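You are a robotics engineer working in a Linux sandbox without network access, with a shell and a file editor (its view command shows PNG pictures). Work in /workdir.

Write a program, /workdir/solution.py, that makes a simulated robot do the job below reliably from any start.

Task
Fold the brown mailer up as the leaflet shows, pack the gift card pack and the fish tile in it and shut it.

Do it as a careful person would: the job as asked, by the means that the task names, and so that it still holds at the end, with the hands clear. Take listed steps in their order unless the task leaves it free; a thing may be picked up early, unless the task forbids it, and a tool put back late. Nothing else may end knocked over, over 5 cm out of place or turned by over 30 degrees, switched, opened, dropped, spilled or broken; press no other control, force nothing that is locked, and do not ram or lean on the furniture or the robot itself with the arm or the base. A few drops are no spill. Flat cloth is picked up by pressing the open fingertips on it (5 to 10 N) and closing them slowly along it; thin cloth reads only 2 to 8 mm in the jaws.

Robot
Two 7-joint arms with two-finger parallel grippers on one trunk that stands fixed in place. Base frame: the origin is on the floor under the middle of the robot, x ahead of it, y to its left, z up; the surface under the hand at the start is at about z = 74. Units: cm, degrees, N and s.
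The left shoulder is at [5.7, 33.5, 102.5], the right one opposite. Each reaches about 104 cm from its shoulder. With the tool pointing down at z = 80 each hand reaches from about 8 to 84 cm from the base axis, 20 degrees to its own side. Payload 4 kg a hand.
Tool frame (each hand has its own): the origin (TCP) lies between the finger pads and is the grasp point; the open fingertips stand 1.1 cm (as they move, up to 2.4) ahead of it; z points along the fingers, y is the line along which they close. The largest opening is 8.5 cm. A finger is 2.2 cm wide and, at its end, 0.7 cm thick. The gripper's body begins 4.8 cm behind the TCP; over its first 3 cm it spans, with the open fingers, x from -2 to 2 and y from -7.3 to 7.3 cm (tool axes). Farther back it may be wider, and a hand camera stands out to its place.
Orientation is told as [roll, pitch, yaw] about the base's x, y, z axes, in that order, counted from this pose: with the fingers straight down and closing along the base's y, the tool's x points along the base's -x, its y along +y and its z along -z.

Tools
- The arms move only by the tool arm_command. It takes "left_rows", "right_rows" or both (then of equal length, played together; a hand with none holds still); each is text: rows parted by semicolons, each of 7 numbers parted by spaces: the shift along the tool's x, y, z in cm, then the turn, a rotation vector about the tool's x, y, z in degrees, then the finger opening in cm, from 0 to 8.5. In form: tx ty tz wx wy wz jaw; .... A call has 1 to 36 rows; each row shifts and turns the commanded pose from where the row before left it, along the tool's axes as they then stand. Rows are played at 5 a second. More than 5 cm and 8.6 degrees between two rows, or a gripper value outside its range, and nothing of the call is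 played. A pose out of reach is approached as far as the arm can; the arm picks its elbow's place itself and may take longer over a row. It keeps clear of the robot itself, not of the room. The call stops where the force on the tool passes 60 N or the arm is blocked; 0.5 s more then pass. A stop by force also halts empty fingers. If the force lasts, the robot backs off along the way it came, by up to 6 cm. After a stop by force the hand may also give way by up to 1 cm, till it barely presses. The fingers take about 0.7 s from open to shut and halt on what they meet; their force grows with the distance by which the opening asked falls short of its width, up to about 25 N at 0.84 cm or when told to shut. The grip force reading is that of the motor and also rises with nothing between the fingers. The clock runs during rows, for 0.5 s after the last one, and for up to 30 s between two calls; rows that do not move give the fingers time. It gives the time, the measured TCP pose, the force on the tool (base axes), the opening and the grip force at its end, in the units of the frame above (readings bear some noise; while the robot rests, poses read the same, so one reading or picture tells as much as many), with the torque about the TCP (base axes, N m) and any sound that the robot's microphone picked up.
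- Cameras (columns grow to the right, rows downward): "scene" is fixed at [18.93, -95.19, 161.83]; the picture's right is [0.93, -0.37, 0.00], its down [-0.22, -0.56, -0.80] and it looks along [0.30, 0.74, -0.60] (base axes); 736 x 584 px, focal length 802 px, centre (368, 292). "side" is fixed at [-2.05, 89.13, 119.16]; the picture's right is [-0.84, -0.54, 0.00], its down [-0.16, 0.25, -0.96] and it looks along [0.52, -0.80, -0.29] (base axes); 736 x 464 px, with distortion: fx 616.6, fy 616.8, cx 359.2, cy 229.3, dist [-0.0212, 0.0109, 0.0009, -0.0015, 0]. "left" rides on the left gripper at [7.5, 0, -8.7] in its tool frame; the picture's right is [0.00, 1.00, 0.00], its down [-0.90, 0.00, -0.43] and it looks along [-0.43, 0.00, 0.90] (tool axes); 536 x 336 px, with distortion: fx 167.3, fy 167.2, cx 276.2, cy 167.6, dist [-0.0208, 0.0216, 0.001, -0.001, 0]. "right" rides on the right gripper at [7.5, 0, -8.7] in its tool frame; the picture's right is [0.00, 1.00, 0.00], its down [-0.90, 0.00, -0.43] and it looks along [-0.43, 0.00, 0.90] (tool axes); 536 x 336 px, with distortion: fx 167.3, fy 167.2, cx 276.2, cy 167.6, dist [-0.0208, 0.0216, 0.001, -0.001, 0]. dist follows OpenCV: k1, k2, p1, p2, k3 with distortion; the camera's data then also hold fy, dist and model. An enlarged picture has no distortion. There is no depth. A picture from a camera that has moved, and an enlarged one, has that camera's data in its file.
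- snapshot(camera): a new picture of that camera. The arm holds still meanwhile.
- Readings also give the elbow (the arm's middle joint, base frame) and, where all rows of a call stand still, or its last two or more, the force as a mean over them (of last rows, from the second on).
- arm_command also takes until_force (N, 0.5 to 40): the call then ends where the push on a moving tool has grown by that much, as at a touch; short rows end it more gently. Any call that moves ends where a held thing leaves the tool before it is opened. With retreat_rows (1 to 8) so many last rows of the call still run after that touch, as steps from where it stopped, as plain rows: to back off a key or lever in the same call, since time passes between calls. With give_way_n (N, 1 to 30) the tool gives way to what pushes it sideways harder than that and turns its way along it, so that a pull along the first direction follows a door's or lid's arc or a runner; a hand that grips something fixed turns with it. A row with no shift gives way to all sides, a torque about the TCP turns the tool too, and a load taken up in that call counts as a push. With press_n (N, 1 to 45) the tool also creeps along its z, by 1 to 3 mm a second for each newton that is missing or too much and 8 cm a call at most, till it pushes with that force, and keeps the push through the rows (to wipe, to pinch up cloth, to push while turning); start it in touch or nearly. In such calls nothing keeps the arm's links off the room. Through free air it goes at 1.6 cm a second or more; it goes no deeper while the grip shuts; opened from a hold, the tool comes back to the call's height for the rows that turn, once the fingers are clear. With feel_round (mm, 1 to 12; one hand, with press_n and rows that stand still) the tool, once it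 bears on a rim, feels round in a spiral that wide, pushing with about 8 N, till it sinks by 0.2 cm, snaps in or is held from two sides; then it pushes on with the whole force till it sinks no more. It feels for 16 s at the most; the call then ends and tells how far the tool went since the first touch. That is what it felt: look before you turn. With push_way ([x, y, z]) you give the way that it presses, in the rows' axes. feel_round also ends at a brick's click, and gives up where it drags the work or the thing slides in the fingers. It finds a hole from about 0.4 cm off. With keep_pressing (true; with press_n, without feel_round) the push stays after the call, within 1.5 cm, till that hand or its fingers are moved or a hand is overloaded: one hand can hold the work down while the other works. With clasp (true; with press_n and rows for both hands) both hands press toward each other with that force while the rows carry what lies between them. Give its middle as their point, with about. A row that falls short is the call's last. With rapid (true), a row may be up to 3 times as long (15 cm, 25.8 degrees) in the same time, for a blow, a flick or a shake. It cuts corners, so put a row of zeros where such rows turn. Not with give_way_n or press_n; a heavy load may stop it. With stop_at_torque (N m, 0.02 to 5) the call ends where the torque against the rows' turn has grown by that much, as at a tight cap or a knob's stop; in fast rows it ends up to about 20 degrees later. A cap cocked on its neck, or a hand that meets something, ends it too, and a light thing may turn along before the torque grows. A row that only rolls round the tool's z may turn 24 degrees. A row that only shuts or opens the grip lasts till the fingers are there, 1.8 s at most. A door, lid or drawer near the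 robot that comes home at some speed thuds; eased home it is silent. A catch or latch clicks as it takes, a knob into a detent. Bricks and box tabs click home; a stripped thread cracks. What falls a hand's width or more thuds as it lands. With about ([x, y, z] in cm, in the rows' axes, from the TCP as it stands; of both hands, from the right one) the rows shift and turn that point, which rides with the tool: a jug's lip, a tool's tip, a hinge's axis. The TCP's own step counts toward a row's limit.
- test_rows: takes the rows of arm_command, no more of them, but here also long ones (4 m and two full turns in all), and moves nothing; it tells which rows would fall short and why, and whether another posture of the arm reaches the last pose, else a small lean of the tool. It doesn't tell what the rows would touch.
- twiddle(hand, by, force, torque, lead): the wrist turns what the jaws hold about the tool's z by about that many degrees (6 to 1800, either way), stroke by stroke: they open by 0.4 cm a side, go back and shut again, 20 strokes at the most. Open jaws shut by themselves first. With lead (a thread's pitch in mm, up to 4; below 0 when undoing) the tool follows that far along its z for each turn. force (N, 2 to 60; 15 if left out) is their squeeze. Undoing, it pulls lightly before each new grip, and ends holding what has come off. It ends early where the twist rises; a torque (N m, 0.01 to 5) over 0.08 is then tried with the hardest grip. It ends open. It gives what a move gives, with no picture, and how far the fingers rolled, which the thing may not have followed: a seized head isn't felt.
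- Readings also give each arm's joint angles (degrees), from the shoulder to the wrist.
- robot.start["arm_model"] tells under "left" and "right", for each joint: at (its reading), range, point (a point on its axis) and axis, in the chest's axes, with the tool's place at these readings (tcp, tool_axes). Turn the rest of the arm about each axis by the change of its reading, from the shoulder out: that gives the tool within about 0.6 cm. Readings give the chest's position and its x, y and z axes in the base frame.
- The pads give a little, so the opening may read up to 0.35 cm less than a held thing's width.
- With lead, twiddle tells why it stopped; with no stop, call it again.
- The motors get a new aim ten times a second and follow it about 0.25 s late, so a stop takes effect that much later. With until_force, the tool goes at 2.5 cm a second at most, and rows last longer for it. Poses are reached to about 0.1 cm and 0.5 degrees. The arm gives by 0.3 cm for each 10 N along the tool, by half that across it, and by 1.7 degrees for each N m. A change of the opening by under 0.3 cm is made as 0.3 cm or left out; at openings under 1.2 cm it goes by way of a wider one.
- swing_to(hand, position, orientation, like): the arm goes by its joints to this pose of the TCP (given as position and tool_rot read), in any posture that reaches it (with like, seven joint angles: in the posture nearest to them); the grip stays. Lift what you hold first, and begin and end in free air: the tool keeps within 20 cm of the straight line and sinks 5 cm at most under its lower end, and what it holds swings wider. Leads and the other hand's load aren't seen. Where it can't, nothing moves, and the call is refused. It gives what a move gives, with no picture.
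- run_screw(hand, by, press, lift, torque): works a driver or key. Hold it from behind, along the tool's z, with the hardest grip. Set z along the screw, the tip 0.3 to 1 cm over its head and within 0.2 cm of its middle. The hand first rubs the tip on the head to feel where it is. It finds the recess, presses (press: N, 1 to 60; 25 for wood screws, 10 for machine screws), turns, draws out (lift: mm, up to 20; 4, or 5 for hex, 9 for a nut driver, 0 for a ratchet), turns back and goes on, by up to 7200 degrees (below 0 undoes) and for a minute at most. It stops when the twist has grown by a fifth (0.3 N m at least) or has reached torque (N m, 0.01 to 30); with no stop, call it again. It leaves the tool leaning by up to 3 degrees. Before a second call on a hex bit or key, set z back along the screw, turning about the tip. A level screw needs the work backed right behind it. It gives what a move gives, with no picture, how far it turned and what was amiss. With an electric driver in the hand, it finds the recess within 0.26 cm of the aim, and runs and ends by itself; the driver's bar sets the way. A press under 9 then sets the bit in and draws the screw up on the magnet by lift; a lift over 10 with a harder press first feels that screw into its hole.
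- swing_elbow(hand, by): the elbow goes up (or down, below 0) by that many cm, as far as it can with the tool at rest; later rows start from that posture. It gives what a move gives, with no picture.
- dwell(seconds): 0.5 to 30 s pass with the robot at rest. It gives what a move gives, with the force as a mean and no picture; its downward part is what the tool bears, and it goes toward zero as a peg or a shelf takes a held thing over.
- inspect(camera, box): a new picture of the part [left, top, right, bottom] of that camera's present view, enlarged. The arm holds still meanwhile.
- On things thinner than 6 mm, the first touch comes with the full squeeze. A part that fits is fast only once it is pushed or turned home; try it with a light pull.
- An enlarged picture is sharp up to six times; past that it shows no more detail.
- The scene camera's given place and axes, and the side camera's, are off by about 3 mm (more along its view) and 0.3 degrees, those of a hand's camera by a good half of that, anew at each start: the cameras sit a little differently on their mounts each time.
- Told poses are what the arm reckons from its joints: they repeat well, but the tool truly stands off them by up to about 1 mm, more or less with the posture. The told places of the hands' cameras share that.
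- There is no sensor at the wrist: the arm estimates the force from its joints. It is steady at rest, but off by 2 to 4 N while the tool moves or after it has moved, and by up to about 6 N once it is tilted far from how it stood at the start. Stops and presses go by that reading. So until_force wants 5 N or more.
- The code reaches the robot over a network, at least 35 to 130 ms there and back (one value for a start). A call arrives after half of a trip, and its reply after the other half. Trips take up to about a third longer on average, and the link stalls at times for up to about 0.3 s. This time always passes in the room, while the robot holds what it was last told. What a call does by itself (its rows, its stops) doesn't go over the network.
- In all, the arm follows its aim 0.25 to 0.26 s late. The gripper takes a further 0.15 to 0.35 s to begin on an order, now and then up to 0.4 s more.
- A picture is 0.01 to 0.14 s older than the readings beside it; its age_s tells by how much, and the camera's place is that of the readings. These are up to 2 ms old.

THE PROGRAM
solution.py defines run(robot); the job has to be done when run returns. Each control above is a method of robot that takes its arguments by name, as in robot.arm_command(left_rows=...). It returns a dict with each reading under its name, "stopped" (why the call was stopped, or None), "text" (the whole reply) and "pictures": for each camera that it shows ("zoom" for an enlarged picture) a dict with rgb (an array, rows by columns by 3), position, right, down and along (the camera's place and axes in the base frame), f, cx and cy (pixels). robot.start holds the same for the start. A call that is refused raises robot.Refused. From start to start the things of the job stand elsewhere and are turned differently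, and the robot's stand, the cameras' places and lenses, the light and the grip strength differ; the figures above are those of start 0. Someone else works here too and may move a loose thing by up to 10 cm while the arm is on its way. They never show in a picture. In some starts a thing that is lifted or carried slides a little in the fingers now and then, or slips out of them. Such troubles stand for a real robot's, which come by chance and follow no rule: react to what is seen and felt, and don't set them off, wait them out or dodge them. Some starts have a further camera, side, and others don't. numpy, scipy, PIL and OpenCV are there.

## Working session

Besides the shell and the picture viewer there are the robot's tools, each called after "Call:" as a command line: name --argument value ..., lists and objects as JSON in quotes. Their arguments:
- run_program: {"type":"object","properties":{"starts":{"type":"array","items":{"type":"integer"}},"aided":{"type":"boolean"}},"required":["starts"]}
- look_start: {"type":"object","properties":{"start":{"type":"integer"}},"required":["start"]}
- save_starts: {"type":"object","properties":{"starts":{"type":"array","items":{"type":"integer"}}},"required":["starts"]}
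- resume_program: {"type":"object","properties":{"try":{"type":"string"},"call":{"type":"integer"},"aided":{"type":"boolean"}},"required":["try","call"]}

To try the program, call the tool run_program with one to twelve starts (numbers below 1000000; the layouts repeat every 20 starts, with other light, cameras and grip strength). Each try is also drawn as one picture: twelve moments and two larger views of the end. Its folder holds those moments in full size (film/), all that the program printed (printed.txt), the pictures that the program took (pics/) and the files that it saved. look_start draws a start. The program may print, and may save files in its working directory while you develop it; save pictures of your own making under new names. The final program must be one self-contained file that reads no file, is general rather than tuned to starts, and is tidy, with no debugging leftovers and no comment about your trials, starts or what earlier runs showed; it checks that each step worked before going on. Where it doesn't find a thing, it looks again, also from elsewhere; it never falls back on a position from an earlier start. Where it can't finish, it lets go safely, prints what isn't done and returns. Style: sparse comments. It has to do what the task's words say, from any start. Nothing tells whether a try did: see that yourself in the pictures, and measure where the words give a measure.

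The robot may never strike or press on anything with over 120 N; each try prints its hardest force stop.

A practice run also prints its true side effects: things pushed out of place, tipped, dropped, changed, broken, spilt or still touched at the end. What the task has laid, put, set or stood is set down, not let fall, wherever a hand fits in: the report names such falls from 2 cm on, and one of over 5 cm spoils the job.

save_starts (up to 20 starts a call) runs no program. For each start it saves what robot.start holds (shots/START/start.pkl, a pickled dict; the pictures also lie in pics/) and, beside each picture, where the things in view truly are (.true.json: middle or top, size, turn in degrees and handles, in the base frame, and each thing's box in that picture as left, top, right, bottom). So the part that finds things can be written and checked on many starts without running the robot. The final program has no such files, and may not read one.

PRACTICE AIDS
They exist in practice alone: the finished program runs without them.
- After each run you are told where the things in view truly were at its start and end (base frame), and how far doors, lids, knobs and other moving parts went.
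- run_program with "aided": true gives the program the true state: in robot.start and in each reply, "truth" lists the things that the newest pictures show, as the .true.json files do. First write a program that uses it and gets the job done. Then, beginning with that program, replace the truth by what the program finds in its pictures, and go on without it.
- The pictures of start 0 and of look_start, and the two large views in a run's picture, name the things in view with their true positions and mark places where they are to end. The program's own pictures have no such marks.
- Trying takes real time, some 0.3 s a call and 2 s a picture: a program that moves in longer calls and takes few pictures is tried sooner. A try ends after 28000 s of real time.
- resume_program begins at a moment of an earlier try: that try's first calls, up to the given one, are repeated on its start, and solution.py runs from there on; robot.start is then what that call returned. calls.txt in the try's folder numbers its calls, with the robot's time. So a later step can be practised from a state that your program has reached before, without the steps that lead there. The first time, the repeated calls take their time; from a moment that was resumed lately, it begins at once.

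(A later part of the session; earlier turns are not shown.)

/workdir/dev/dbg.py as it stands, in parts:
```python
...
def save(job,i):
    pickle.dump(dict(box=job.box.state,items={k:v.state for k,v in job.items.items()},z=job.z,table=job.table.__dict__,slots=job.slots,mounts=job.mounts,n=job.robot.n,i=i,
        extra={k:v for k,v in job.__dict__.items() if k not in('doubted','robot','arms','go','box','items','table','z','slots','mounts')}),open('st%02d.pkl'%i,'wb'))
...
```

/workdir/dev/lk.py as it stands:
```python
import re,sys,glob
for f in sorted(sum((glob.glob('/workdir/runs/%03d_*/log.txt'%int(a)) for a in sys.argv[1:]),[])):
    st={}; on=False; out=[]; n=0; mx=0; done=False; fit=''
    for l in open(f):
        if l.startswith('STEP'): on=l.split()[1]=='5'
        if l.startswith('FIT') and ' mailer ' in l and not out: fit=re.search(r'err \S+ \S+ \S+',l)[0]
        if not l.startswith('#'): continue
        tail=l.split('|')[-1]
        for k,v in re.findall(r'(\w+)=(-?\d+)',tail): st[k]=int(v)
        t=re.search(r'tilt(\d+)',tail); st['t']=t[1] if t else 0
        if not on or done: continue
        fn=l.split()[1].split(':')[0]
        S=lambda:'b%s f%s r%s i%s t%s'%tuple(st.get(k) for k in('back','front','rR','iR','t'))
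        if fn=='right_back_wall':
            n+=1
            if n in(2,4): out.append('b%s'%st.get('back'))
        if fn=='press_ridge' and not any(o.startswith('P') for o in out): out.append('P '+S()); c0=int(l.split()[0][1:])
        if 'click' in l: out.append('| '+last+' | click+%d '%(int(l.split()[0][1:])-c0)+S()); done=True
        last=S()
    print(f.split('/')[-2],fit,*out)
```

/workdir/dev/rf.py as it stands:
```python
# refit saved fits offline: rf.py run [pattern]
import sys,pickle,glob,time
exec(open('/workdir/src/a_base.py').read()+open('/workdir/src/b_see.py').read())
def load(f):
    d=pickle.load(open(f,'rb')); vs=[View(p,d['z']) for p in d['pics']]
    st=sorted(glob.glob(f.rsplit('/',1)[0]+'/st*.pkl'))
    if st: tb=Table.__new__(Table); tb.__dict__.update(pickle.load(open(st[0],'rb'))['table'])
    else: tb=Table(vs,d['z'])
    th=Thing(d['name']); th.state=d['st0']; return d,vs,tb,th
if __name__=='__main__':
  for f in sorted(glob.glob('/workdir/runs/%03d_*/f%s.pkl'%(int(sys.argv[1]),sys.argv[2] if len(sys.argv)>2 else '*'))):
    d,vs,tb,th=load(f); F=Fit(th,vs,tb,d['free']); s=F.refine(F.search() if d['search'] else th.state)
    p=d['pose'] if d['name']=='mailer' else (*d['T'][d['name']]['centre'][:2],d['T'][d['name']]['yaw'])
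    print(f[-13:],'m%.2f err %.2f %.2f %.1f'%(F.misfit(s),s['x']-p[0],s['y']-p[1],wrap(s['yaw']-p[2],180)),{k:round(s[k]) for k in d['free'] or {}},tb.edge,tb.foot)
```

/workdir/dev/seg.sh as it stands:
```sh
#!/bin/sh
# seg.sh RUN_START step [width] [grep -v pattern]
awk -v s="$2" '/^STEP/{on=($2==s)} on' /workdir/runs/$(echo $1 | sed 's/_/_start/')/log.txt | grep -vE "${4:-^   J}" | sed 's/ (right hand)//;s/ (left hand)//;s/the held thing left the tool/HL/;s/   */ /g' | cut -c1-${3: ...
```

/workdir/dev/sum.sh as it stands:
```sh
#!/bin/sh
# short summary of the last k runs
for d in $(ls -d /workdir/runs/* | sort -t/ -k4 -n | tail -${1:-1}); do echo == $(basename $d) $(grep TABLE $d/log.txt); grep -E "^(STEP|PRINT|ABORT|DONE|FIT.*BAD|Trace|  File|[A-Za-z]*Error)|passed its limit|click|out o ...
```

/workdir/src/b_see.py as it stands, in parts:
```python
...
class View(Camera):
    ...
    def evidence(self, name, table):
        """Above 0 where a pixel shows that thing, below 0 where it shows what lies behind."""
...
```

Call:
run_program --starts '[112,113,114,116,117,119]' --aided true

```text
start 112: the program ran to its end; ended at 851 s after 404 calls; force stops 0; side effects: none; picture: runs/076_start112/film.png
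truly, at the start (base frame, cm): brown mailer middle [44.9, -4.3, 74.1], turned -74.0 degrees; gift card pack middle [63.5, -24.1, 74.8], turned -36.0 degrees; brown mailer inside top [45.3, -4.2, 74.3], turned -74.0 degrees; fish tile middle [56.1, 34.3, 74.8], turned -133.0 degrees; brown mailer left lid wing middle [59.5, 11.3, 74.1], turned to 0.0 degrees (shut 90.0, open 0.0); brown mailer right wall top middle [49.4, -19.9, 74.1], turned to 0.0 degrees (shut 90.0, open 0.0); brown mailer right inner wall middle [50.3, -23.1, 74.1], turned to 0.0 degrees (shut 90.0, open 0.0); brown mailer right outer wall middle [48.5, -16.7, 74.1], turned to 0.0 degrees (shut 90.0, open 0.0); brown mailer left back ear middle [50.2, 10.0, 74.1], turned to 0.0 degrees (shut 90.0, open 0.0); brown mailer right back ear middle [57.0, -13.5, 74.1], turned to 0.0 degrees (shut 90.0, open 0.0); brown mailer right front ear middle [39.6, -18.6, 74.1], turned to -0.0 degrees (shut 90.0, open 0.0); brown mailer left inner wall middle [39.5, 14.6, 74.1], turned to 0.0 degrees (shut 90.0, open 0.0); brown mailer left wall top middle [40.4, 11.4, 74.1], turned to 0.0 degrees (shut 90.0, open 0.0); brown mailer right lid wing middle [65.6, -9.7, 74.1], turned to 0.0 degrees (shut 90.0, open 0.0); brown mailer back wall middle [53.8, -1.7, 74.1], turned to -0.0 degrees (shut 90.0, open 0.0); brown mailer left outer wall middle [41.3, 8.1, 74.1], turned to 0.0 degrees (shut 90.0, open 0.0)
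truly, at the end (base frame, cm): brown mailer middle [40.9, 0.6, 74.1], turned -95.0 degrees; gift card pack middle [40.9, -3.2, 75.1], turned 86.0 degrees; brown mailer inside top [41.3, 0.5, 74.3], turned -95.0 degrees; fish tile middle [41.1, 4.4, 75.1], turned 85.0 degrees; brown mailer left wall top middle [41.6, 10.0, 80.3], turned to 84.1 degrees (shut 90.0, open 0.0); brown mailer right wall top middle [40.1, -8.9, 80.3], turned to 87.9 degrees (shut 90.0, open 0.0); brown mailer right back ear middle [43.4, -9.2, 77.0], turned to 89.6 degrees (shut 90.0, open 0.0); brown mailer left lid wing middle [41.6, 9.1, 77.8], turned to 92.8 degrees (shut 90.0, open 0.0); brown mailer left outer wall middle [41.7, 10.4, 77.2], turned to 89.6 degrees (shut 90.0, open 0.0); brown mailer right lid wing middle [40.2, -7.9, 77.8], turned to 96.2 degrees (shut 90.0, open 0.0); brown mailer right outer wall middle [40.1, -9.3, 77.2], turned to 89.6 degrees (shut 90.0, open 0.0); brown mailer left inner wall middle [41.6, 9.7, 77.3], turned to 95.2 degrees (shut 90.0, open 0.0); brown mailer left back ear middle [45.0, 9.8, 77.0], turned to 89.6 degrees (shut 90.0, open 0.0); brown mailer right inner wall middle [40.1, -8.6, 77.3], turned to 91.4 degrees (shut 90.0, open 0.0); brown mailer left front ear middle [38.2, 10.3, 77.1], turned to 89.5 degrees (shut 90.0, open 0.0); brown mailer right front ear middle [36.6, -8.7, 77.1], turned to 89.5 degrees (shut 90.0, open 0.0)
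truly, parts that move: brown mailer left lid wing turns from 90 (shut) to 0 (open) degrees: 0 at the start, 0 to 158.1 on the way, 92.8 at the end; brown mailer right wall top turns from 90 (shut) to 0 (open) degrees: 0 at the start, -2.7 to 89.4 on the way, 87.9 at the end; brown mailer right inner wall turns from 90 (shut) to 0 (open) degrees: 0 at the start, 0 to 121.5 on the way, 91.4 at the end; brown mailer right outer wall turns from 90 (shut) to 0 (open) degrees: 0 at the start, -0.1 to 91.2 on the way, 89.6 at the end; brown mailer left back ear turns from 90 (shut) to 0 (open) degrees: 0 at the start, -28.3 to 141.5 on the way, 89.6 at the end; brown mailer right back ear turns from 90 (shut) to 0 (open) degrees: 0 at the start, -28.3 to 147.2 on the way, 89.6 at the end; brown mailer right front ear turns from 90 (shut) to 0 (open) degrees: -0 at the start, -19.7 to 145.2 on the way, 89.5 at the end; brown mailer left inner wall turns from 90 (shut) to 0 (open) degrees: 0 at the start, 0 to 128.9 on the way, 95.2 at the end

start 113: the program ran to its end; ended at 749 s after 377 calls; force stops 0; side effects: none; picture: runs/076_start113/film.png
truly, at the start (base frame, cm): brown mailer middle [40.0, 10.9, 74.1], turned -76.0 degrees; gift card pack middle [63.9, -4.4, 74.8], turned 128.0 degrees; brown mailer inside top [40.4, 11.0, 74.3], turned -76.0 degrees; fish tile middle [49.1, 33.0, 74.8], turned -159.0 degrees; brown mailer right wall top middle [44.0, -4.9, 74.1], turned to 0.0 degrees (shut 90.0, open 0.0); brown mailer right inner wall middle [44.8, -8.1, 74.1], turned to 0.0 degrees (shut 90.0, open 0.0); brown mailer right outer wall middle [43.2, -1.6, 74.1], turned to 0.0 degrees (shut 90.0, open 0.0); brown mailer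 right back ear middle [51.8, 1.3, 74.1], turned to 0.0 degrees (shut 90.0, open 0.0); brown mailer right front ear middle [34.2, -3.2, 74.1], turned to -0.0 degrees (shut 90.0, open 0.0); brown mailer left back ear middle [45.8, 25.0, 74.1], turned to 0.0 degrees (shut 90.0, open 0.0); brown mailer right lid wing middle [60.5, 4.8, 74.1], turned to 0.0 degrees (shut 90.0, open 0.0); brown mailer back wall middle [49.0, 13.2, 74.1], turned to -0.0 degrees (shut 90.0, open 0.0); brown mailer left inner wall middle [35.2, 29.9, 74.1], turned to 0.0 degrees (shut 90.0, open 0.0); brown mailer left wall top middle [36.0, 26.7, 74.1], turned to 0.0 degrees (shut 90.0, open 0.0); brown mailer left outer wall middle [36.9, 23.4, 74.1], turned to 0.0 degrees (shut 90.0, open 0.0); brown mailer left lid wing middle [55.1, 26.0, 74.1], turned to 0.0 degrees (shut 90.0, open 0.0)
truly, at the end (base frame, cm): brown mailer middle [39.5, 0.1, 74.1], turned -94.0 degrees; gift card pack middle [39.1, -3.5, 75.1], turned 86.0 degrees; brown mailer inside top [39.9, 0.1, 74.3], turned -94.0 degrees; fish tile middle [39.9, 4.0, 75.1], turned 84.0 degrees; brown mailer left wall top middle [40.2, 9.6, 80.3], turned to 85.3 degrees (shut 90.0, open 0.0); brown mailer right wall top middle [38.7, -9.4, 80.3], turned to 89.0 degrees (shut 90.0, open 0.0); brown mailer left outer wall middle [40.2, 9.9, 77.2], turned to 89.6 degrees (shut 90.0, open 0.0); brown mailer right back ear middle [42.1, -9.6, 77.0], turned to 89.6 degrees (shut 90.0, open 0.0); brown mailer left lid wing middle [40.1, 8.6, 77.8], turned to 93.9 degrees (shut 90.0, open 0.0); brown mailer right lid wing middle [38.8, -8.4, 77.8], turned to 95.1 degrees (shut 90.0, open 0.0); brown mailer right outer wall middle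 [38.7, -9.7, 77.2], turned to 89.5 degrees (shut 90.0, open 0.0); brown mailer left inner wall middle [40.2, 9.2, 77.3], turned to 94.0 degrees (shut 90.0, open 0.0); brown mailer left back ear middle [43.5, 9.3, 77.0], turned to 89.6 degrees (shut 90.0, open 0.0); brown mailer right inner wall middle [38.7, -9.0, 77.3], turned to 90.4 degrees (shut 90.0, open 0.0); brown mailer left front ear middle [36.8, 9.8, 77.1], turned to 89.5 degrees (shut 90.0, open 0.0); brown mailer right front ear middle [35.3, -9.1, 77.1], turned to 89.5 degrees (shut 90.0, open 0.0)
truly, parts that move: brown mailer right wall top turns from 90 (shut) to 0 (open) degrees: 0 at the start, -3 to 89.4 on the way, 89 at the end; brown mailer right inner wall turns from 90 (shut) to 0 (open) degrees: 0 at the start, 0 to 124.2 on the way, 90.4 at the end; brown mailer right outer wall turns from 90 (shut) to 0 (open) degrees: 0 at the start, -0.1 to 90.5 on the way, 89.5 at the end; brown mailer right back ear turns from 90 (shut) to 0 (open) degrees: 0 at the start, -35.5 to 147.2 on the way, 89.6 at the end; brown mailer right front ear turns from 90 (shut) to 0 (open) degrees: -0 at the start, -19.9 to 147.4 on the way, 89.5 at the end; brown mailer left back ear turns from 90 (shut) to 0 (open) degrees: 0 at the start, -35.5 to 142.2 on the way, 89.6 at the end; brown mailer right lid wing turns from 90 (shut) to 0 (open) degrees: 0 at the start, 0 to 163.1 on the way, 95.1 at the end; brown mailer back wall turns from 90 (shut) to 0 (open) degrees: -0 at the start, -0.1 to 148.8 on the way, 91.2 at the end

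start 114: the program ran to its end; ended at 783 s after 375 calls; force stops 0; side effects: none; picture: runs/076_start114/film.png
truly, at the start (base frame, cm): brown mailer middle [46.7, 20.1, 74.1], turned -123.0 degrees; gift card pack middle [62.3, -13.2, 74.8], turned 169.0 degrees; brown mailer inside top [47.0, 19.8, 74.3], turned -123.0 degrees; fish tile middle [56.5, 46.3, 74.8], turned 113.0 degrees; brown mailer left front ear middle [45.9, 35.3, 74.1], turned to -0.0 degrees (shut 90.0, open 0.0); brown mailer left inner wall middle [57.5, 36.4, 74.1], turned to 0.0 degrees (shut 90.0, open 0.0); brown mailer left wall top middle [55.7, 33.6, 74.1], turned to 0.0 degrees (shut 90.0, open 0.0); brown mailer left outer wall middle [53.8, 30.8, 74.1], turned to 0.0 degrees (shut 90.0, open 0.0); brown mailer front wall middle [39.1, 25.1, 74.1], turned to 0.0 degrees (shut 90.0, open 0.0); brown mailer left back ear middle [61.0, 25.3, 74.1], turned to 0.0 degrees (shut 90.0, open 0.0); brown mailer back wall middle [54.4, 15.0, 74.1], turned to -0.0 degrees (shut 90.0, open 0.0); brown mailer right front ear middle [32.4, 14.8, 74.1], turned to -0.0 degrees (shut 90.0, open 0.0); brown mailer left lid wing middle [68.1, 19.1, 74.1], turned to 0.0 degrees (shut 90.0, open 0.0); brown mailer right outer wall middle [39.6, 9.3, 74.1], turned to 0.0 degrees (shut 90.0, open 0.0)
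truly, at the end (base frame, cm): brown mailer middle [38.8, 0.0, 74.1], turned -94.0 degrees; gift card pack middle [38.0, -3.9, 75.1], turned -94.0 degrees; brown mailer inside top [39.2, 0.0, 74.3], turned -94.0 degrees; fish tile middle [39.1, 3.8, 75.1], turned 85.0 degrees; brown mailer left wall top middle [39.5, 9.5, 80.3], turned to 85.6 degrees (shut 90.0, open 0.0); brown mailer right wall top middle [38.1, -9.5, 80.3], turned to 88.2 degrees (shut 90.0, open 0.0); brown mailer right back ear middle [41.4, -9.7, 77.0], turned to 89.6 degrees (shut 90.0, open 0.0); brown mailer left outer wall middle [39.5, 9.8, 77.2], turned to 89.6 degrees (shut 90.0, open 0.0); brown mailer right lid wing middle [38.1, -8.5, 77.8], turned to 94.9 degrees (shut 90.0, open 0.0); brown mailer left lid wing middle [39.4, 8.5, 77.8], turned to 95.5 degrees (shut 90.0, open 0.0); brown mailer right outer wall middle [38.0, -9.8, 77.2], turned to 89.5 degrees (shut 90.0, open 0.0); brown mailer left inner wall middle [39.4, 9.1, 77.3], turned to 93.7 degrees (shut 90.0, open 0.0); brown mailer right inner wall middle [38.1, -9.1, 77.3], turned to 91.1 degrees (shut 90.0, open 0.0); brown mailer left back ear middle [42.8, 9.2, 77.0], turned to 89.6 degrees (shut 90.0, open 0.0); brown mailer left front ear middle [36.0, 9.7, 77.1], turned to 89.5 degrees (shut 90.0, open 0.0); brown mailer right front ear middle [34.6, -9.2, 77.1], turned to 89.5 degrees (shut 90.0, open 0.0)
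truly, parts that move: brown mailer left front ear turns from 90 (shut) to 0 (open) degrees: -0 at the start, -18.6 to 148.5 on the way, 89.5 at the end; brown mailer left inner wall turns from 90 (shut) to 0 (open) degrees: 0 at the start, 0 to 134.4 on the way, 93.7 at the end; brown mailer left wall top turns from 90 (shut) to 0 (open) degrees: 0 at the start, -3.3 to 88.5 on the way, 85.6 at the end; brown mailer left outer wall turns from 90 (shut) to 0 (open) degrees: 0 at the start, -0.1 to 90.5 on the way, 89.6 at the end; brown mailer front wall turns from 90 (shut) to 0 (open) degrees: 0 at the start, 0 to 144.6 on the way, 89.1 at the end; brown mailer left back ear turns from 90 (shut) to 0 (open) degrees: 0 at the start, -27.9 to 143.7 on the way, 89.6 at the end; brown mailer back wall turns from 90 (shut) to 0 (open) degrees: -0 at the start, -0.1 to 147 on the way, 91.2 at the end; brown mailer right front ear turns from 90 (shut) to 0 (open) degrees: -0 at the start, -18.6 to 149.5 on the way, 89.5 at the end

start 116: the program ran to its end; ended at 804 s after 423 calls; force stops 0; side effects: none; picture: runs/076_start116/film.png
truly, at the start (base frame, cm): brown mailer middle [46.9, -1.2, 74.1], turned -82.0 degrees; gift card pack middle [61.4, -31.4, 74.8], turned -83.0 degrees; brown mailer inside top [47.3, -1.2, 74.3], turned -82.0 degrees; fish tile middle [58.8, 24.5, 74.8], turned -2.0 degrees; brown mailer left inner wall middle [44.1, 18.2, 74.1], turned to 0.0 degrees (shut 90.0, open 0.0); brown mailer left wall top middle [44.6, 14.9, 74.1], turned to 0.0 degrees (shut 90.0, open 0.0); brown mailer left back ear middle [54.1, 12.2, 74.1], turned to 0.0 degrees (shut 90.0, open 0.0); brown mailer left outer wall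 middle [45.1, 11.5, 74.1], turned to 0.0 degrees (shut 90.0, open 0.0); brown mailer right inner wall middle [49.7, -20.6, 74.1], turned to 0.0 degrees (shut 90.0, open 0.0); brown mailer right wall top middle [49.2, -17.3, 74.1], turned to 0.0 degrees (shut 90.0, open 0.0); brown mailer right outer wall middle [48.7, -14.0, 74.1], turned to 0.0 degrees (shut 90.0, open 0.0); brown mailer right back ear middle [57.6, -12.0, 74.1], turned to 0.0 degrees (shut 90.0, open 0.0); brown mailer left lid wing middle [63.5, 12.2, 74.1], turned to 0.0 degrees (shut 90.0, open 0.0); brown mailer right front ear middle [39.7, -14.6, 74.1], turned to -0.0 degrees (shut 90.0, open 0.0); brown mailer left front ear middle [36.2, 9.6, 74.1], turned to -0.0 degrees (shut 90.0, open 0.0); brown mailer right lid wing middle [66.6, -9.5, 74.1], turned to 0.0 degrees (shut 90.0, open 0.0)
truly, at the end (base frame, cm): brown mailer middle [39.8, -0.5, 74.1], turned -96.0 degrees; gift card pack middle [39.5, -4.3, 75.1], turned -96.0 degrees; brown mailer inside top [40.2, -0.5, 74.3], turned -96.0 degrees; fish tile middle [40.2, 3.3, 75.1], turned -97.0 degrees; brown mailer left wall top middle [40.8, 9.0, 80.3], turned to 84.2 degrees (shut 90.0, open 0.0); brown mailer right wall top middle [38.8, -9.9, 80.2], turned to 92.8 degrees (shut 90.0, open 0.0); brown mailer left lid wing middle [40.7, 8.0, 77.8], turned to 94.6 degrees (shut 90.0, open 0.0); brown mailer right back ear middle [42.2, -10.3, 77.0], turned to 89.6 degrees (shut 90.0, open 0.0); brown mailer left outer wall middle [40.8, 9.3, 77.2], turned to 89.6 degrees (shut 90.0, open 0.0); brown mailer right lid wing middle [38.9, -8.9, 77.8], turned to 95.0 degrees (shut 90.0, open 0.0); brown mailer right outer wall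 middle [38.8, -10.3, 77.2], turned to 89.6 degrees (shut 90.0, open 0.0); brown mailer left inner wall middle [40.8, 8.6, 77.3], turned to 95.1 degrees (shut 90.0, open 0.0); brown mailer left back ear middle [44.1, 8.7, 77.0], turned to 89.6 degrees (shut 90.0, open 0.0); brown mailer right inner wall middle [38.9, -9.5, 77.2], turned to 86.6 degrees (shut 90.0, open 0.0); brown mailer left front ear middle [37.4, 9.4, 77.1], turned to 89.5 degrees (shut 90.0, open 0.0); brown mailer right front ear middle [35.4, -9.6, 77.1], turned to 89.5 degrees (shut 90.0, open 0.0)
truly, parts that move: brown mailer left inner wall turns from 90 (shut) to 0 (open) degrees: 0 at the start, 0 to 133.4 on the way, 95.1 at the end; brown mailer left wall top turns from 90 (shut) to 0 (open) degrees: 0 at the start, -3.2 to 87.4 on the way, 84.2 at the end; brown mailer left back ear turns from 90 (shut) to 0 (open) degrees: 0 at the start, -38.5 to 142.6 on the way, 89.6 at the end; brown mailer left outer wall turns from 90 (shut) to 0 (open) degrees: 0 at the start, -0.1 to 90.5 on the way, 89.6 at the end; brown mailer right inner wall turns from 90 (shut) to 0 (open) degrees: 0 at the start, 0 to 129 on the way, 86.6 at the end; brown mailer right wall top turns from 90 (shut) to 0 (open) degrees: 0 at the start, -3 to 94.1 on the way, 92.8 at the end; brown mailer right outer wall turns from 90 (shut) to 0 (open) degrees: 0 at the start, -0.1 to 90.5 on the way, 89.6 at the end; brown mailer right back ear turns from 90 (shut) to 0 (open) degrees: 0 at the start, -38.5 to 146.8 on the way, 89.6 at the end
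packing the gift card pack: the gift card pack is not in the fingers

start 117: the program ran to its end; ended at 699 s after 349 calls; force stops 0; side effects: none; picture: runs/076_start117/film.png
truly, at the start (base frame, cm): brown mailer middle [39.3, -6.1, 74.1], turned -71.0 degrees; gift card pack middle [58.8, -28.5, 74.8], turned -33.0 degrees; brown mailer inside top [39.7, -6.0, 74.3], turned -71.0 degrees; fish tile middle [60.6, 26.3, 74.8], turned -172.0 degrees; brown mailer left lid wing middle [53.3, 10.1, 74.1], turned to 0.0 degrees (shut 90.0, open 0.0); brown mailer left back ear middle [44.0, 8.3, 74.1], turned to 0.0 degrees (shut 90.0, open 0.0); brown mailer lid middle [56.6, -0.3, 74.1], turned to -0.0 degrees (shut 90.0, open 0.0); brown mailer right inner wall middle [45.6, -24.7, 74.1], turned to 0.0 degrees (shut 90.0, open 0.0); brown mailer tuck flap middle [64.9, 2.4, 74.1], turned to -0.0 degrees (shut 90.0, open 0.0); brown mailer right wall top middle [44.5, -21.6, 74.1], turned to 0.0 degrees (shut 90.0, open 0.0); brown mailer back wall middle [48.1, -3.2, 74.1], turned to -0.0 degrees (shut 90.0, open 0.0); brown mailer right outer wall middle [43.4, -18.4, 74.1], turned to 0.0 degrees (shut 90.0, open 0.0); brown mailer right back ear middle [51.8, -14.9, 74.1], turned to 0.0 degrees (shut 90.0, open 0.0); brown mailer left outer wall middle [35.2, 6.1, 74.1], turned to 0.0 degrees (shut 90.0, open 0.0); brown mailer left wall top middle [34.2, 9.3, 74.1], turned to 0.0 degrees (shut 90.0, open 0.0); brown mailer left inner wall middle [33.1, 12.5, 74.1], turned to 0.0 degrees (shut 90.0, open 0.0)
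truly, at the end (base frame, cm): brown mailer middle [39.5, 0.0, 74.1], turned -92.0 degrees; gift card pack middle [39.7, -3.7, 75.1], turned 89.0 degrees; brown mailer inside top [39.9, 0.0, 74.3], turned -92.0 degrees; fish tile middle [39.4, 4.0, 75.1], turned 87.0 degrees; brown mailer right wall top middle [39.2, -9.5, 80.3], turned to 85.3 degrees (shut 90.0, open 0.0); brown mailer left wall top middle [39.8, 9.5, 80.3], turned to 79.8 degrees (shut 90.0, open 0.0); brown mailer right lid wing middle [39.2, -8.5, 77.8], turned to 94.1 degrees (shut 90.0, open 0.0); brown mailer right back ear middle [42.5, -9.6, 77.0], turned to 89.6 degrees (shut 90.0, open 0.0); brown mailer right outer wall middle [39.2, -9.9, 77.2], turned to 89.6 degrees (shut 90.0, open 0.0); brown mailer left lid wing middle [39.7, 8.6, 77.8], turned to 92.9 degrees (shut 90.0, open 0.0); brown mailer right inner wall middle [39.2, -9.1, 77.3], turned to 94.0 degrees (shut 90.0, open 0.0); brown mailer left outer wall middle [39.8, 9.8, 77.2], turned to 89.6 degrees (shut 90.0, open 0.0); brown mailer left back ear middle [43.1, 9.4, 77.0], turned to 89.6 degrees (shut 90.0, open 0.0); brown mailer left inner wall middle [39.7, 9.1, 77.4], turned to 99.4 degrees (shut 90.0, open 0.0); brown mailer right front ear middle [35.7, -9.4, 77.1], turned to 89.5 degrees (shut 90.0, open 0.0); brown mailer left front ear middle [36.3, 9.6, 77.1], turned to 89.5 degrees (shut 90.0, open 0.0)
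truly, parts that move: brown mailer left lid wing turns from 90 (shut) to 0 (open) degrees: 0 at the start, 0 to 159.2 on the way, 92.9 at the end; brown mailer left back ear turns from 90 (shut) to 0 (open) degrees: 0 at the start, -27.9 to 144.3 on the way, 89.6 at the end; brown mailer lid turns from 90 (shut) to 0 (open) degrees: -0 at the start, -48.2 to 90.3 on the way, 90.3 at the end; brown mailer right inner wall turns from 90 (shut) to 0 (open) degrees: 0 at the start, 0 to 125.6 on the way, 94 at the end; brown mailer tuck flap turns from 90 (shut) to 0 (open) degrees: -0 at the start, -0 to 118.2 on the way, 89.3 at the end; brown mailer right wall top turns from 90 (shut) to 0 (open) degrees: 0 at the start, -3.1 to 86.8 on the way, 85.3 at the end; brown mailer back wall turns from 90 (shut) to 0 (open) degrees: -0 at the start, -0.1 to 147 on the way, 91.2 at the end; brown mailer right outer wall turns from 90 (shut) to 0 (open) degrees: 0 at the start, -0.1 to 90.6 on the way, 89.6 at the end

start 119: the program ran to its end; ended at 773 s after 395 calls; force stops 0; side effects: none; picture: runs/076_start119/film.png
truly, at the start (base frame, cm): brown mailer middle [42.6, 3.7, 74.1], turned -90.0 degrees; gift card pack middle [72.9, -19.5, 74.8], turned 13.0 degrees; brown mailer inside top [43.0, 3.7, 74.3], turned -90.0 degrees; fish tile middle [68.4, 24.0, 74.8], turned 93.0 degrees; brown mailer left inner wall middle [42.7, 23.3, 74.1], turned to 0.0 degrees (shut 90.0, open 0.0); brown mailer left wall top middle [42.7, 19.9, 74.1], turned to 0.0 degrees (shut 90.0, open 0.0); brown mailer left back ear middle [51.8, 15.8, 74.1], turned to 0.0 degrees (shut 90.0, open 0.0); brown mailer left outer wall middle [42.7, 16.6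, 74.1], turned to 0.0 degrees (shut 90.0, open 0.0); brown mailer right inner wall middle [42.5, -16.0, 74.1], turned to 0.0 degrees (shut 90.0, open 0.0); brown mailer right wall top middle [42.6, -12.6, 74.1], turned to 0.0 degrees (shut 90.0, open 0.0); brown mailer left lid wing middle [61.1, 14.5, 74.1], turned to 0.0 degrees (shut 90.0, open 0.0); brown mailer right back ear middle [51.7, -8.6, 74.1], turned to 0.0 degrees (shut 90.0, open 0.0); brown mailer right outer wall middle [42.6, -9.2, 74.1], turned to 0.0 degrees (shut 90.0, open 0.0); brown mailer left front ear middle [33.6, 15.9, 74.1], turned to -0.0 degrees (shut 90.0, open 0.0); brown mailer back wall middle [51.9, 3.6, 74.1], turned to -0.0 degrees (shut 90.0, open 0.0); brown mailer right lid wing middle [61.0, -7.4, 74.1], turned to 0.0 degrees (shut 90.0, open 0.0)
truly, at the end (base frame, cm): brown mailer middle [39.2, -0.5, 74.1], turned -93.0 degrees; gift card pack middle [39.3, -4.2, 75.1], turned 88.0 degrees; brown mailer inside top [39.6, -0.5, 74.3], turned -93.0 degrees; fish tile middle [39.4, 3.1, 75.1], turned 86.0 degrees; brown mailer left wall top middle [39.7, 9.1, 80.3], turned to 89.1 degrees (shut 90.0, open 0.0); brown mailer right wall top middle [38.7, -10.0, 80.3], turned to 89.7 degrees (shut 90.0, open 0.0); brown mailer left outer wall middle [39.7, 9.4, 77.2], turned to 89.5 degrees (shut 90.0, open 0.0); brown mailer left lid wing middle [39.6, 8.0, 77.8], turned to 94.9 degrees (shut 90.0, open 0.0); brown mailer right back ear middle [42.1, -10.1, 77.0], turned to 89.6 degrees (shut 90.0, open 0.0); brown mailer right lid wing middle [38.8, -9.0, 77.8], turned to 94.8 degrees (shut 90.0, open 0.0); brown mailer right outer wall middle [38.7, -10.3, 77.2], turned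 to 89.5 degrees (shut 90.0, open 0.0); brown mailer left back ear middle [43.0, 8.9, 77.0], turned to 89.6 degrees (shut 90.0, open 0.0); brown mailer left inner wall middle [39.7, 8.7, 77.3], turned to 90.2 degrees (shut 90.0, open 0.0); brown mailer right inner wall middle [38.8, -9.6, 77.3], turned to 89.6 degrees (shut 90.0, open 0.0); brown mailer left front ear middle [36.2, 9.2, 77.1], turned to 89.5 degrees (shut 90.0, open 0.0); brown mailer right front ear middle [35.3, -9.8, 77.1], turned to 89.5 degrees (shut 90.0, open 0.0)
truly, parts that move: brown mailer left inner wall turns from 90 (shut) to 0 (open) degrees: 0 at the start, 0 to 135 on the way, 90.2 at the end; brown mailer left wall top turns from 90 (shut) to 0 (open) degrees: 0 at the start, -3.2 to 91.5 on the way, 89.1 at the end; brown mailer left back ear turns from 90 (shut) to 0 (open) degrees: 0 at the start, -27.9 to 142.7 on the way, 89.6 at the end; brown mailer left outer wall turns from 90 (shut) to 0 (open) degrees: 0 at the start, -0.4 to 90.5 on the way, 89.5 at the end; brown mailer right inner wall turns from 90 (shut) to 0 (open) degrees: 0 at the start, -0.1 to 131.6 on the way, 89.6 at the end; brown mailer right wall top turns from 90 (shut) to 0 (open) degrees: 0 at the start, -3.1 to 91.2 on the way, 89.7 at the end; brown mailer left lid wing turns from 90 (shut) to 0 (open) degrees: 0 at the start, 0 to 162.4 on the way, 94.9 at the end; brown mailer right back ear turns from 90 (shut) to 0 (open) degrees: 0 at the start, -27.9 to 143 on the way, 89.6 at the end
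the front wall: the fingers missed the card
```

```bash
cd /workdir; sh dev/sum.sh 6;  grep -h -A40 "^STEP 13" runs/076*/log.txt | grep FIT | cut -c1-120 | awk 'NR%2==0'; python3 dev/lk.py 76
```

```text
== 076_start112 TABLE z 73.97 edge 31.0 foot 80.5
S 0@9 1@35 2@59 3@96 4@158 5@186 c228 6@237 c272:28N 7@282 8@296 9@310 10@323 11@344 12@365 13@381
DONE t=851
== 076_start113 TABLE z 73.98 edge 21.0 foot 72.5
S 0@9 1@49 2@73 3@109 4@137 5@154 c198:4N 6@210 c243:4N 7@256 8@270 9@284 10@296 11@317 12@338 13@354
DONE t=749
== 076_start114 TABLE z 73.98 edge 30.5 foot 83.0
S 0@13 1@40 2@65 3@102 4@130 5@147 c194:3N 6@208 c241:1N 7@254 8@268 9@282 10@294 11@315 12@336 13@352
DONE t=783
== 076_start116 TABLE z 73.98 edge 31.0 foot 78.0
S 0@9 1@35 2@59 3@96 4@141 5@169 c207:1N 6@221 c257:27N 7@272 8@286 9@300 10@313
PRINT packing the gift card pack: the gift card pack is not in the fingers
S 11@363 12@384 13@400
DONE t=804
== 076_start117 TABLE z 73.94 edge 20.5 foot 71.0
S 0@9 1@21 2@45 3@81 4@109 5@126 c168:24N 6@180 c219 7@227 8@241 9@255 10@267 11@288 12@310 13@326
DONE t=699
== 076_start119 TABLE z 73.98 edge 30.5 foot 80.5
S 0@9 1@35
PRINT the front wall: the fingers missed the card
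S 2@86 3@121 4@149 5@166 c211:2N 6@225 c256:1N 7@273 8@287 9@301 10@313 11@334 12@355 13@372
DONE t=773
FIT@403 mailer ok m 0.01 (41.1 0.7 -95.4) err 0.22 0.08 -0.7 lid=90/91 tuck=89/89
FIT@376 mailer ok m 0.01 (39.4 0.1 -94.2) err -0.08 0.02 0.2 lid=90/91 tuck=89/89
FIT@374 mailer ok m 0.01 (38.7 -0.0 -94.6) err -0.07 -0.01 -0.2 lid=85/91 tuck=89/89
FIT@422 mailer ok m 0.00 (39.9 -0.5 -96.3) err 0.12 -0.03 -0.4 lid=90/90 tuck=89/89
FIT@348 mailer ok m 0.02 (39.6 0.2 -92.8) err 0.06 0.18 -1.0 lid=90/90 tuck=89/89
FIT@394 mailer ok m 0.00 (39.1 -0.6 -93.3) err -0.14 -0.06 -0.4 lid=90/91 tuck=89/89
076_start112 err 0.40 0.08 0.6 b67 b78 P b80 f83 r51 i116 t2 | b82 f83 r75 i104 t1 | click+12 b87 f83 r88 i92 t1
076_start113 err 0.00 0.09 -0.1 b71 b82 P b82 f85 r48 i122 t0 | b82 f85 r73 i106 t0 | click+13 b84 f85 r79 i101 t1
076_start114 err -0.03 0.06 0.4 b66 b91 P b91 f84 r44 i126 t0 | b91 f84 r69 i109 t0 | click+13 b91 f84 r81 i99 t0
076_start116 err 0.30 -0.02 0.5 b73 b84 P b84 f85 r47 i123 t0 | b84 f85 r79 i101 t0 | click+8 b88 f85 r81 i99 t0
076_start117 err -0.03 0.10 0.5 b69 b80 P b82 f84 r49 i122 t2 | b84 f84 r79 i100 t1 | click+12 b87 f84 r79 i100 t0
076_start119 err -0.15 -0.01 0.3 b68 b91 P b91 f84 r44 i125 t0 | b91 f84 r82 i98 t1 | click+11 b91 f84 r91 i89 t0
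```

```bash
cd /workdir; for r in 076_112 076_116 074_109; do for s in 3 4; do sh dev/seg.sh $r $s 170 | grep -E "^FIT|PRINT" | sed 's/mailer ok //; s/lid=.*//'; done; echo; done; sh dev/seg.sh 076_119 1 130 | sed -n '2,18p'
```

```text
FIT@107 m 0.04 (43.6 -0.0 -90.2) err 0.53 0.18 -0.2 feL=0/-7 beL=0/-13 front=82/84 back=75/76 
FIT@124 m 0.04 (44.4 -0.2 -89.7) err 0.61 0.09 0.3 feL=36/89 beL=89/82 front=82/90 back=74/74 
FIT@141 m 0.05 (45.4 -0.2 -89.4) err 0.74 0.09 -0.4 feL=26/91 beL=91/82 front=80/90 back=73/70 
FIT@158 m 0.04 (46.2 -0.3 -88.9) err 0.46 0.22 0.1 feL=85/91 beL=91/82 front=82/90 back=68/69 
FIT@169 m 0.03 (43.6 0.1 -89.8) err 0.40 0.15 0.2 feR=0/-7 beR=0/-12 front=83/84 back=67/70 
FIT@186 m 0.01 (44.0 0.3 -90.4) err 0.40 0.08 0.6 feR=85/84 beR=81/83 front=84/90 back=65/66 

FIT@107 m 0.09 (44.2 0.0 -90.2) err 0.95 0.00 -0.2 feL=0/-6 beL=0/-17 front=76/84 back=81/78 
FIT@124 m 0.04 (45.1 -0.3 -90.2) err 0.61 -0.07 -0.2 feL=33/87 beL=89/82 front=81/90 back=75/76 
FIT@141 m 0.04 (45.9 -0.4 -90.2) err 0.59 0.01 -0.2 feL=85/89 beL=91/82 front=80/90 back=72/73 
FIT@152 m 0.03 (43.3 -0.1 -89.8) err 0.20 -0.02 0.2 feR=0/-6 beR=0/-16 front=84/84 back=67/73 
FIT@169 m 0.01 (43.6 -0.1 -90.5) err 0.30 -0.02 0.5 feR=61/85 beR=83/84 front=84/90 back=68/73 

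FIT@125 m 0.05 (42.5 0.0 -90.2) err 0.00 -0.20 -0.2 feL=0/-6 beL=0/-14 front=83/84 back=72/77 
FIT@142 m 0.03 (42.8 -0.1 -89.7) err 0.13 -0.15 0.3 feL=31/86 beL=91/81 front=83/90 back=63/67 
FIT@159 m 0.03 (42.8 -0.1 -89.1) err -0.17 -0.12 -0.1 feL=90/88 beL=86/82 front=85/89 back=63/68 
FIT@176 m 0.02 (43.0 -0.1 -89.8) err 0.00 -0.17 0.2 feR=85/85 beR=93/81 front=86/90 back=63/67 

#36 fold_front:924 l(50.9 2.0 81.96)F(2 -2 0) r(37.8 -0.2 81.71)F(1 -2 -0)o4.48 | 49.2 2.2 -90.0
CONF@38 m 0.04 err -0.18 -0.10 -0.2
#39 hold_down:253 l(50.9 2.1 75.69)F(-0 -1 0) | 49.2 2.2 -90.0
#40 hold_down:255 l(50.9 2.0 74.68)F(-5 4 24) | 49.2 2.2 -90.0
#41 bear:250 l(50.9 2.0 74.67)F(-6 6 31) | 49.2 2.2 -90.0
#42 turn_up:905 r(38.0 -0.3 75.50)F(-1 0 -1)o4.45 | 49.2 2.2 -90.0
#43 turn_up:906 r(37.9 -0.3 74.33)F(-2 -1 9)o4.56 | 49.2 2.2 -90.0
#44 turn_up:907 r(39.4 -0.1 74.35)F(-10 1 10)o4.73 | 49.2 2.2 -90.0
#45 turn_up:909 r(42.2 -0.4 78.10)F(-1 1 -0)o4.48 | 49.5 2.1 -89.1
#46 turn_up:910 | 49.5 2.1 -89.1
#47 turn_up:911 r(38.3 -0.3 75.02)F(-1 2 -1)o4.48 | 49.5 2.1 -89.1
#48 turn_up:912 r(42.8 -0.3 75.86)F(0 -2 -1)o0.73 | 49.5 2.1 -89.1
#49 turn_up:913 r(42.7 -0.3 75.90)F(0 -2 -1)o0.73 | 49.5 2.1 -89.1
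#50 turn_up:914 r(42.7 -0.3 75.96)F(0 -2 -1) | 49.5 2.1 -89.1
PRINT the front wall: the fingers missed the card
#51 withdraw:1240 l(51.3 1.5 74.79)F(1 -4 26)o2.83 | 49.5 2.1 -89.1
#52 withdraw:1240 r(42.8 -0.4 76.15)F(-0 -0 -2)o3.00 | 49.5 2.1 -89.1
```

```bash
cd /workdir; sh dev/seg.sh 076_117 6 130 | sed -n '/press_ridge/,$p' | cut -d'|' -f1,2 | sed -E 's/\| [0-9.-]+ [0-9.-]+ [0-9.-]+/|/'| head -22; sh dev/seg.sh 076_116 10 170 | sed -n '2,24p'
```

```text
#209 press_ridge:1089 l(46.0 9.8 76.79)F(0 -5 5)o1.63 | rL=46 iL=126
#210 press_ridge:1090 l(46.0 9.8 76.72)F(1 -5 2)o1.16 | rL=50
#211 press_ridge:1092 l(46.0 9.9 75.41)F(0 -3 2)o1.12 STOP 5: HL | rL=55 iL=122
#212 bear:250 r(43.9 -3.1 74.39)F(-3 -4 19) | rL=58
#213 bear:250 r(43.9 -3.1 74.38)F(-4 -5 26) |
#214 bear:250 l(46.0 10.0 75.40)F(-2 3 18)o0.95 | rL=60 iL=120
#215 press_ridge:1095 |
#216 bear:250 l(46.0 10.0 75.37)F(-5 3 29)o0.95 |
#217 press_ridge:1095 | rL=62 iL=118
#218 bear:250 l(46.0 10.0 75.21)F(-6 5 36)o0.95 | rL=75 iL=105
#219 press_ridge:1095 ['heard: click, click'] | rL=80 iL=100
#220 press_ridge:1101 | back=89
#221 press_ridge:1102 l(45.9 10.0 75.30)F(0 -3 -7)o0.95 | tilt1
#222 press_ridge:1103 l(46.1 10.0 75.81)F(0 -2 2)o2.48 |
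#223 fold_side:1044 l(40.8 18.3 92.01)F(-1 -2 2) |
#224 fold_side:1047 r(42.2 -19.6 91.84)F(1 0 1) |
#225 hover:617 l(47.4 20.4 102.00)F(-3 -2 1) r(47.5 -19.4 101.86)F(1 3 1) |
FIT@227 mailer ok m 0.02 (43.7 0.5 -88.3) err 0.19 0.08 0.3 lid=-24/-23 tuck=23/23
#314 take_up:768 r(62.0 -31.7 80.01)F(0 -1 2)o7.44 | 41.7 -0.3 -90.9
FIT@315 gift c ok m 0.00 (61.5 -31.5 96.6) err 0.10 -0.11 -0.4 
#316 take_up:774 r(61.5 -31.4 76.65)F(0 -1 2)o7.44 | 41.7 -0.3 -90.9
#317 take_up:775 r(61.6 -31.5 74.48)F(-0 -0 0)o7.44 | 41.7 -0.3 -90.9
FIT@318 gift c ok m 0.00 (61.5 -31.5 96.6) err 0.15 -0.11 -0.4 
#319 take_up:777 r(61.6 -31.5 74.54)F(0 -0 1)o5.84 | 41.7 -0.3 -90.9
#320 take_up:778 r(61.5 -31.4 74.67)F(-1 0 1)o5.48 | 41.7 -0.3 -90.9
#321 take_up:779 r(61.5 -31.4 75.87)F(-1 -0 -0)o5.48 | 41.7 -0.3 -90.9 gift(61.4, -31.4, 76.0)/-83
#322 pack:831 r(50.5 -26.0 75.89)F(0 -1 2)o4.72 STOP 7: HL | 41.7 -0.3 -91.0 gift(51.2, -26.4, 74.8)/-89
PRINT packing the gift card pack: the gift card pack is not in the fingers
#323 withdraw:1240 l(46.2 19.5 102.22)F(-1 0 -0)o3.00 | 41.7 -0.3 -91.0
#324 withdraw:1240 r(50.6 -26.0 76.13)F(-0 -1 1)o5.92 | 41.7 -0.3 -91.0
#325 withdraw:1240 l(46.3 19.5 110.24)F(1 0 -0)o3.00 | 41.7 -0.3 -91.0
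#326 withdraw:1240 r(48.5 -26.2 83.86)F(0 -2 0)o5.92 | 41.7 -0.3 -91.0
#327 withdraw:1240 l(46.3 22.5 115.14)F(1 -0 -1)o3.00 | 41.7 -0.3 -91.0
#328 withdraw:1240 r(48.6 -29.1 88.89)F(1 1 1)o5.92 | 41.7 -0.3 -91.0
#329 withdraw:1240 l(46.3 29.6 101.87)F(1 3 0)o3.00 | 41.7 -0.3 -90.9
#330 withdraw:1240 r(48.6 -36.2 102.00)F(-0 0 1)o5.92 | 41.7 -0.3 -90.9
#331 hover:617 l(45.9 19.6 101.95)F(1 3 -1) r(45.9 -20.4 101.99)F(1 0 -0) | 41.7 -0.3 -90.9
FIT@333 mailer ok m 0.03 (41.9 -0.4 -90.9) err 0.18 -0.11 -0.1 
#334 look_inside:855 l(44.1 8.5 100.93)F(-1 0 -1) | 41.7 -0.3 -91.0
#336 hover:617 l(45.9 19.5 102.00)F(-1 -1 -0) r(45.9 -20.4 101.98)F(0 -1 0) | 41.7 -0.3 -90.9
#337 look_inside:855 r(43.7 -9.4 101.01)F(1 0 -0) | 41.7 -0.3 -91.0
```

```bash
cd /workdir; cat dev/ev.py; python3 - <<'E'
import sys; sys.argv=['x']; exec(open('dev/rf.py').read().split("if __name__")[0])
from PIL import Image
d,vs,tb,th=load('runs/076_start116/f107_mail.pkl')
ims=[]
for v,p in zip(vs,d['pics']):
    e=v.evidence('mailer',tb); im=np.dstack([np.clip(e,0,1)*255,np.clip(-e,0,1)*160,0*e]).astype('u1'); ims.append(im)
a=np.array(Image.open('runs/076_start116/f107.jpg'))
Image.fromarray(np.vstack([a,np.hstack(ims)])).save('/tmp/a.png')
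E
```

```text
# ev.py file.pkl... : picture with true outline | evidence
import sys,pickle,glob
sys.path.insert(0,'/workdir/dev')
from rf import *
from PIL import Image
rows=[]
for f in sys.argv[1:]:
    d,vs,tb,th=load(f); t=d['T'][d['name']]; th.state.update(x=t['centre'][0],y=t['centre'][1],yaw=t['yaw'],z=t['centre'][2]-.8)
    v=vs[0]; im=d['pics'][0]['rgb'].copy(); e=np.dstack([((v.evidence(th.name,tb)+1)*127).astype('u1')]*3)
    for a in (im,e): cv2.polylines(a,[cv2.convexHull((v.project(th.corners())*16).astype(np.int32))],True,(0,255,255),1,cv2.LINE_AA,4)
    rows.append(np.hstack([im,e]))
Image.fromarray(np.vstack(rows)).save('/tmp/a.png')
```

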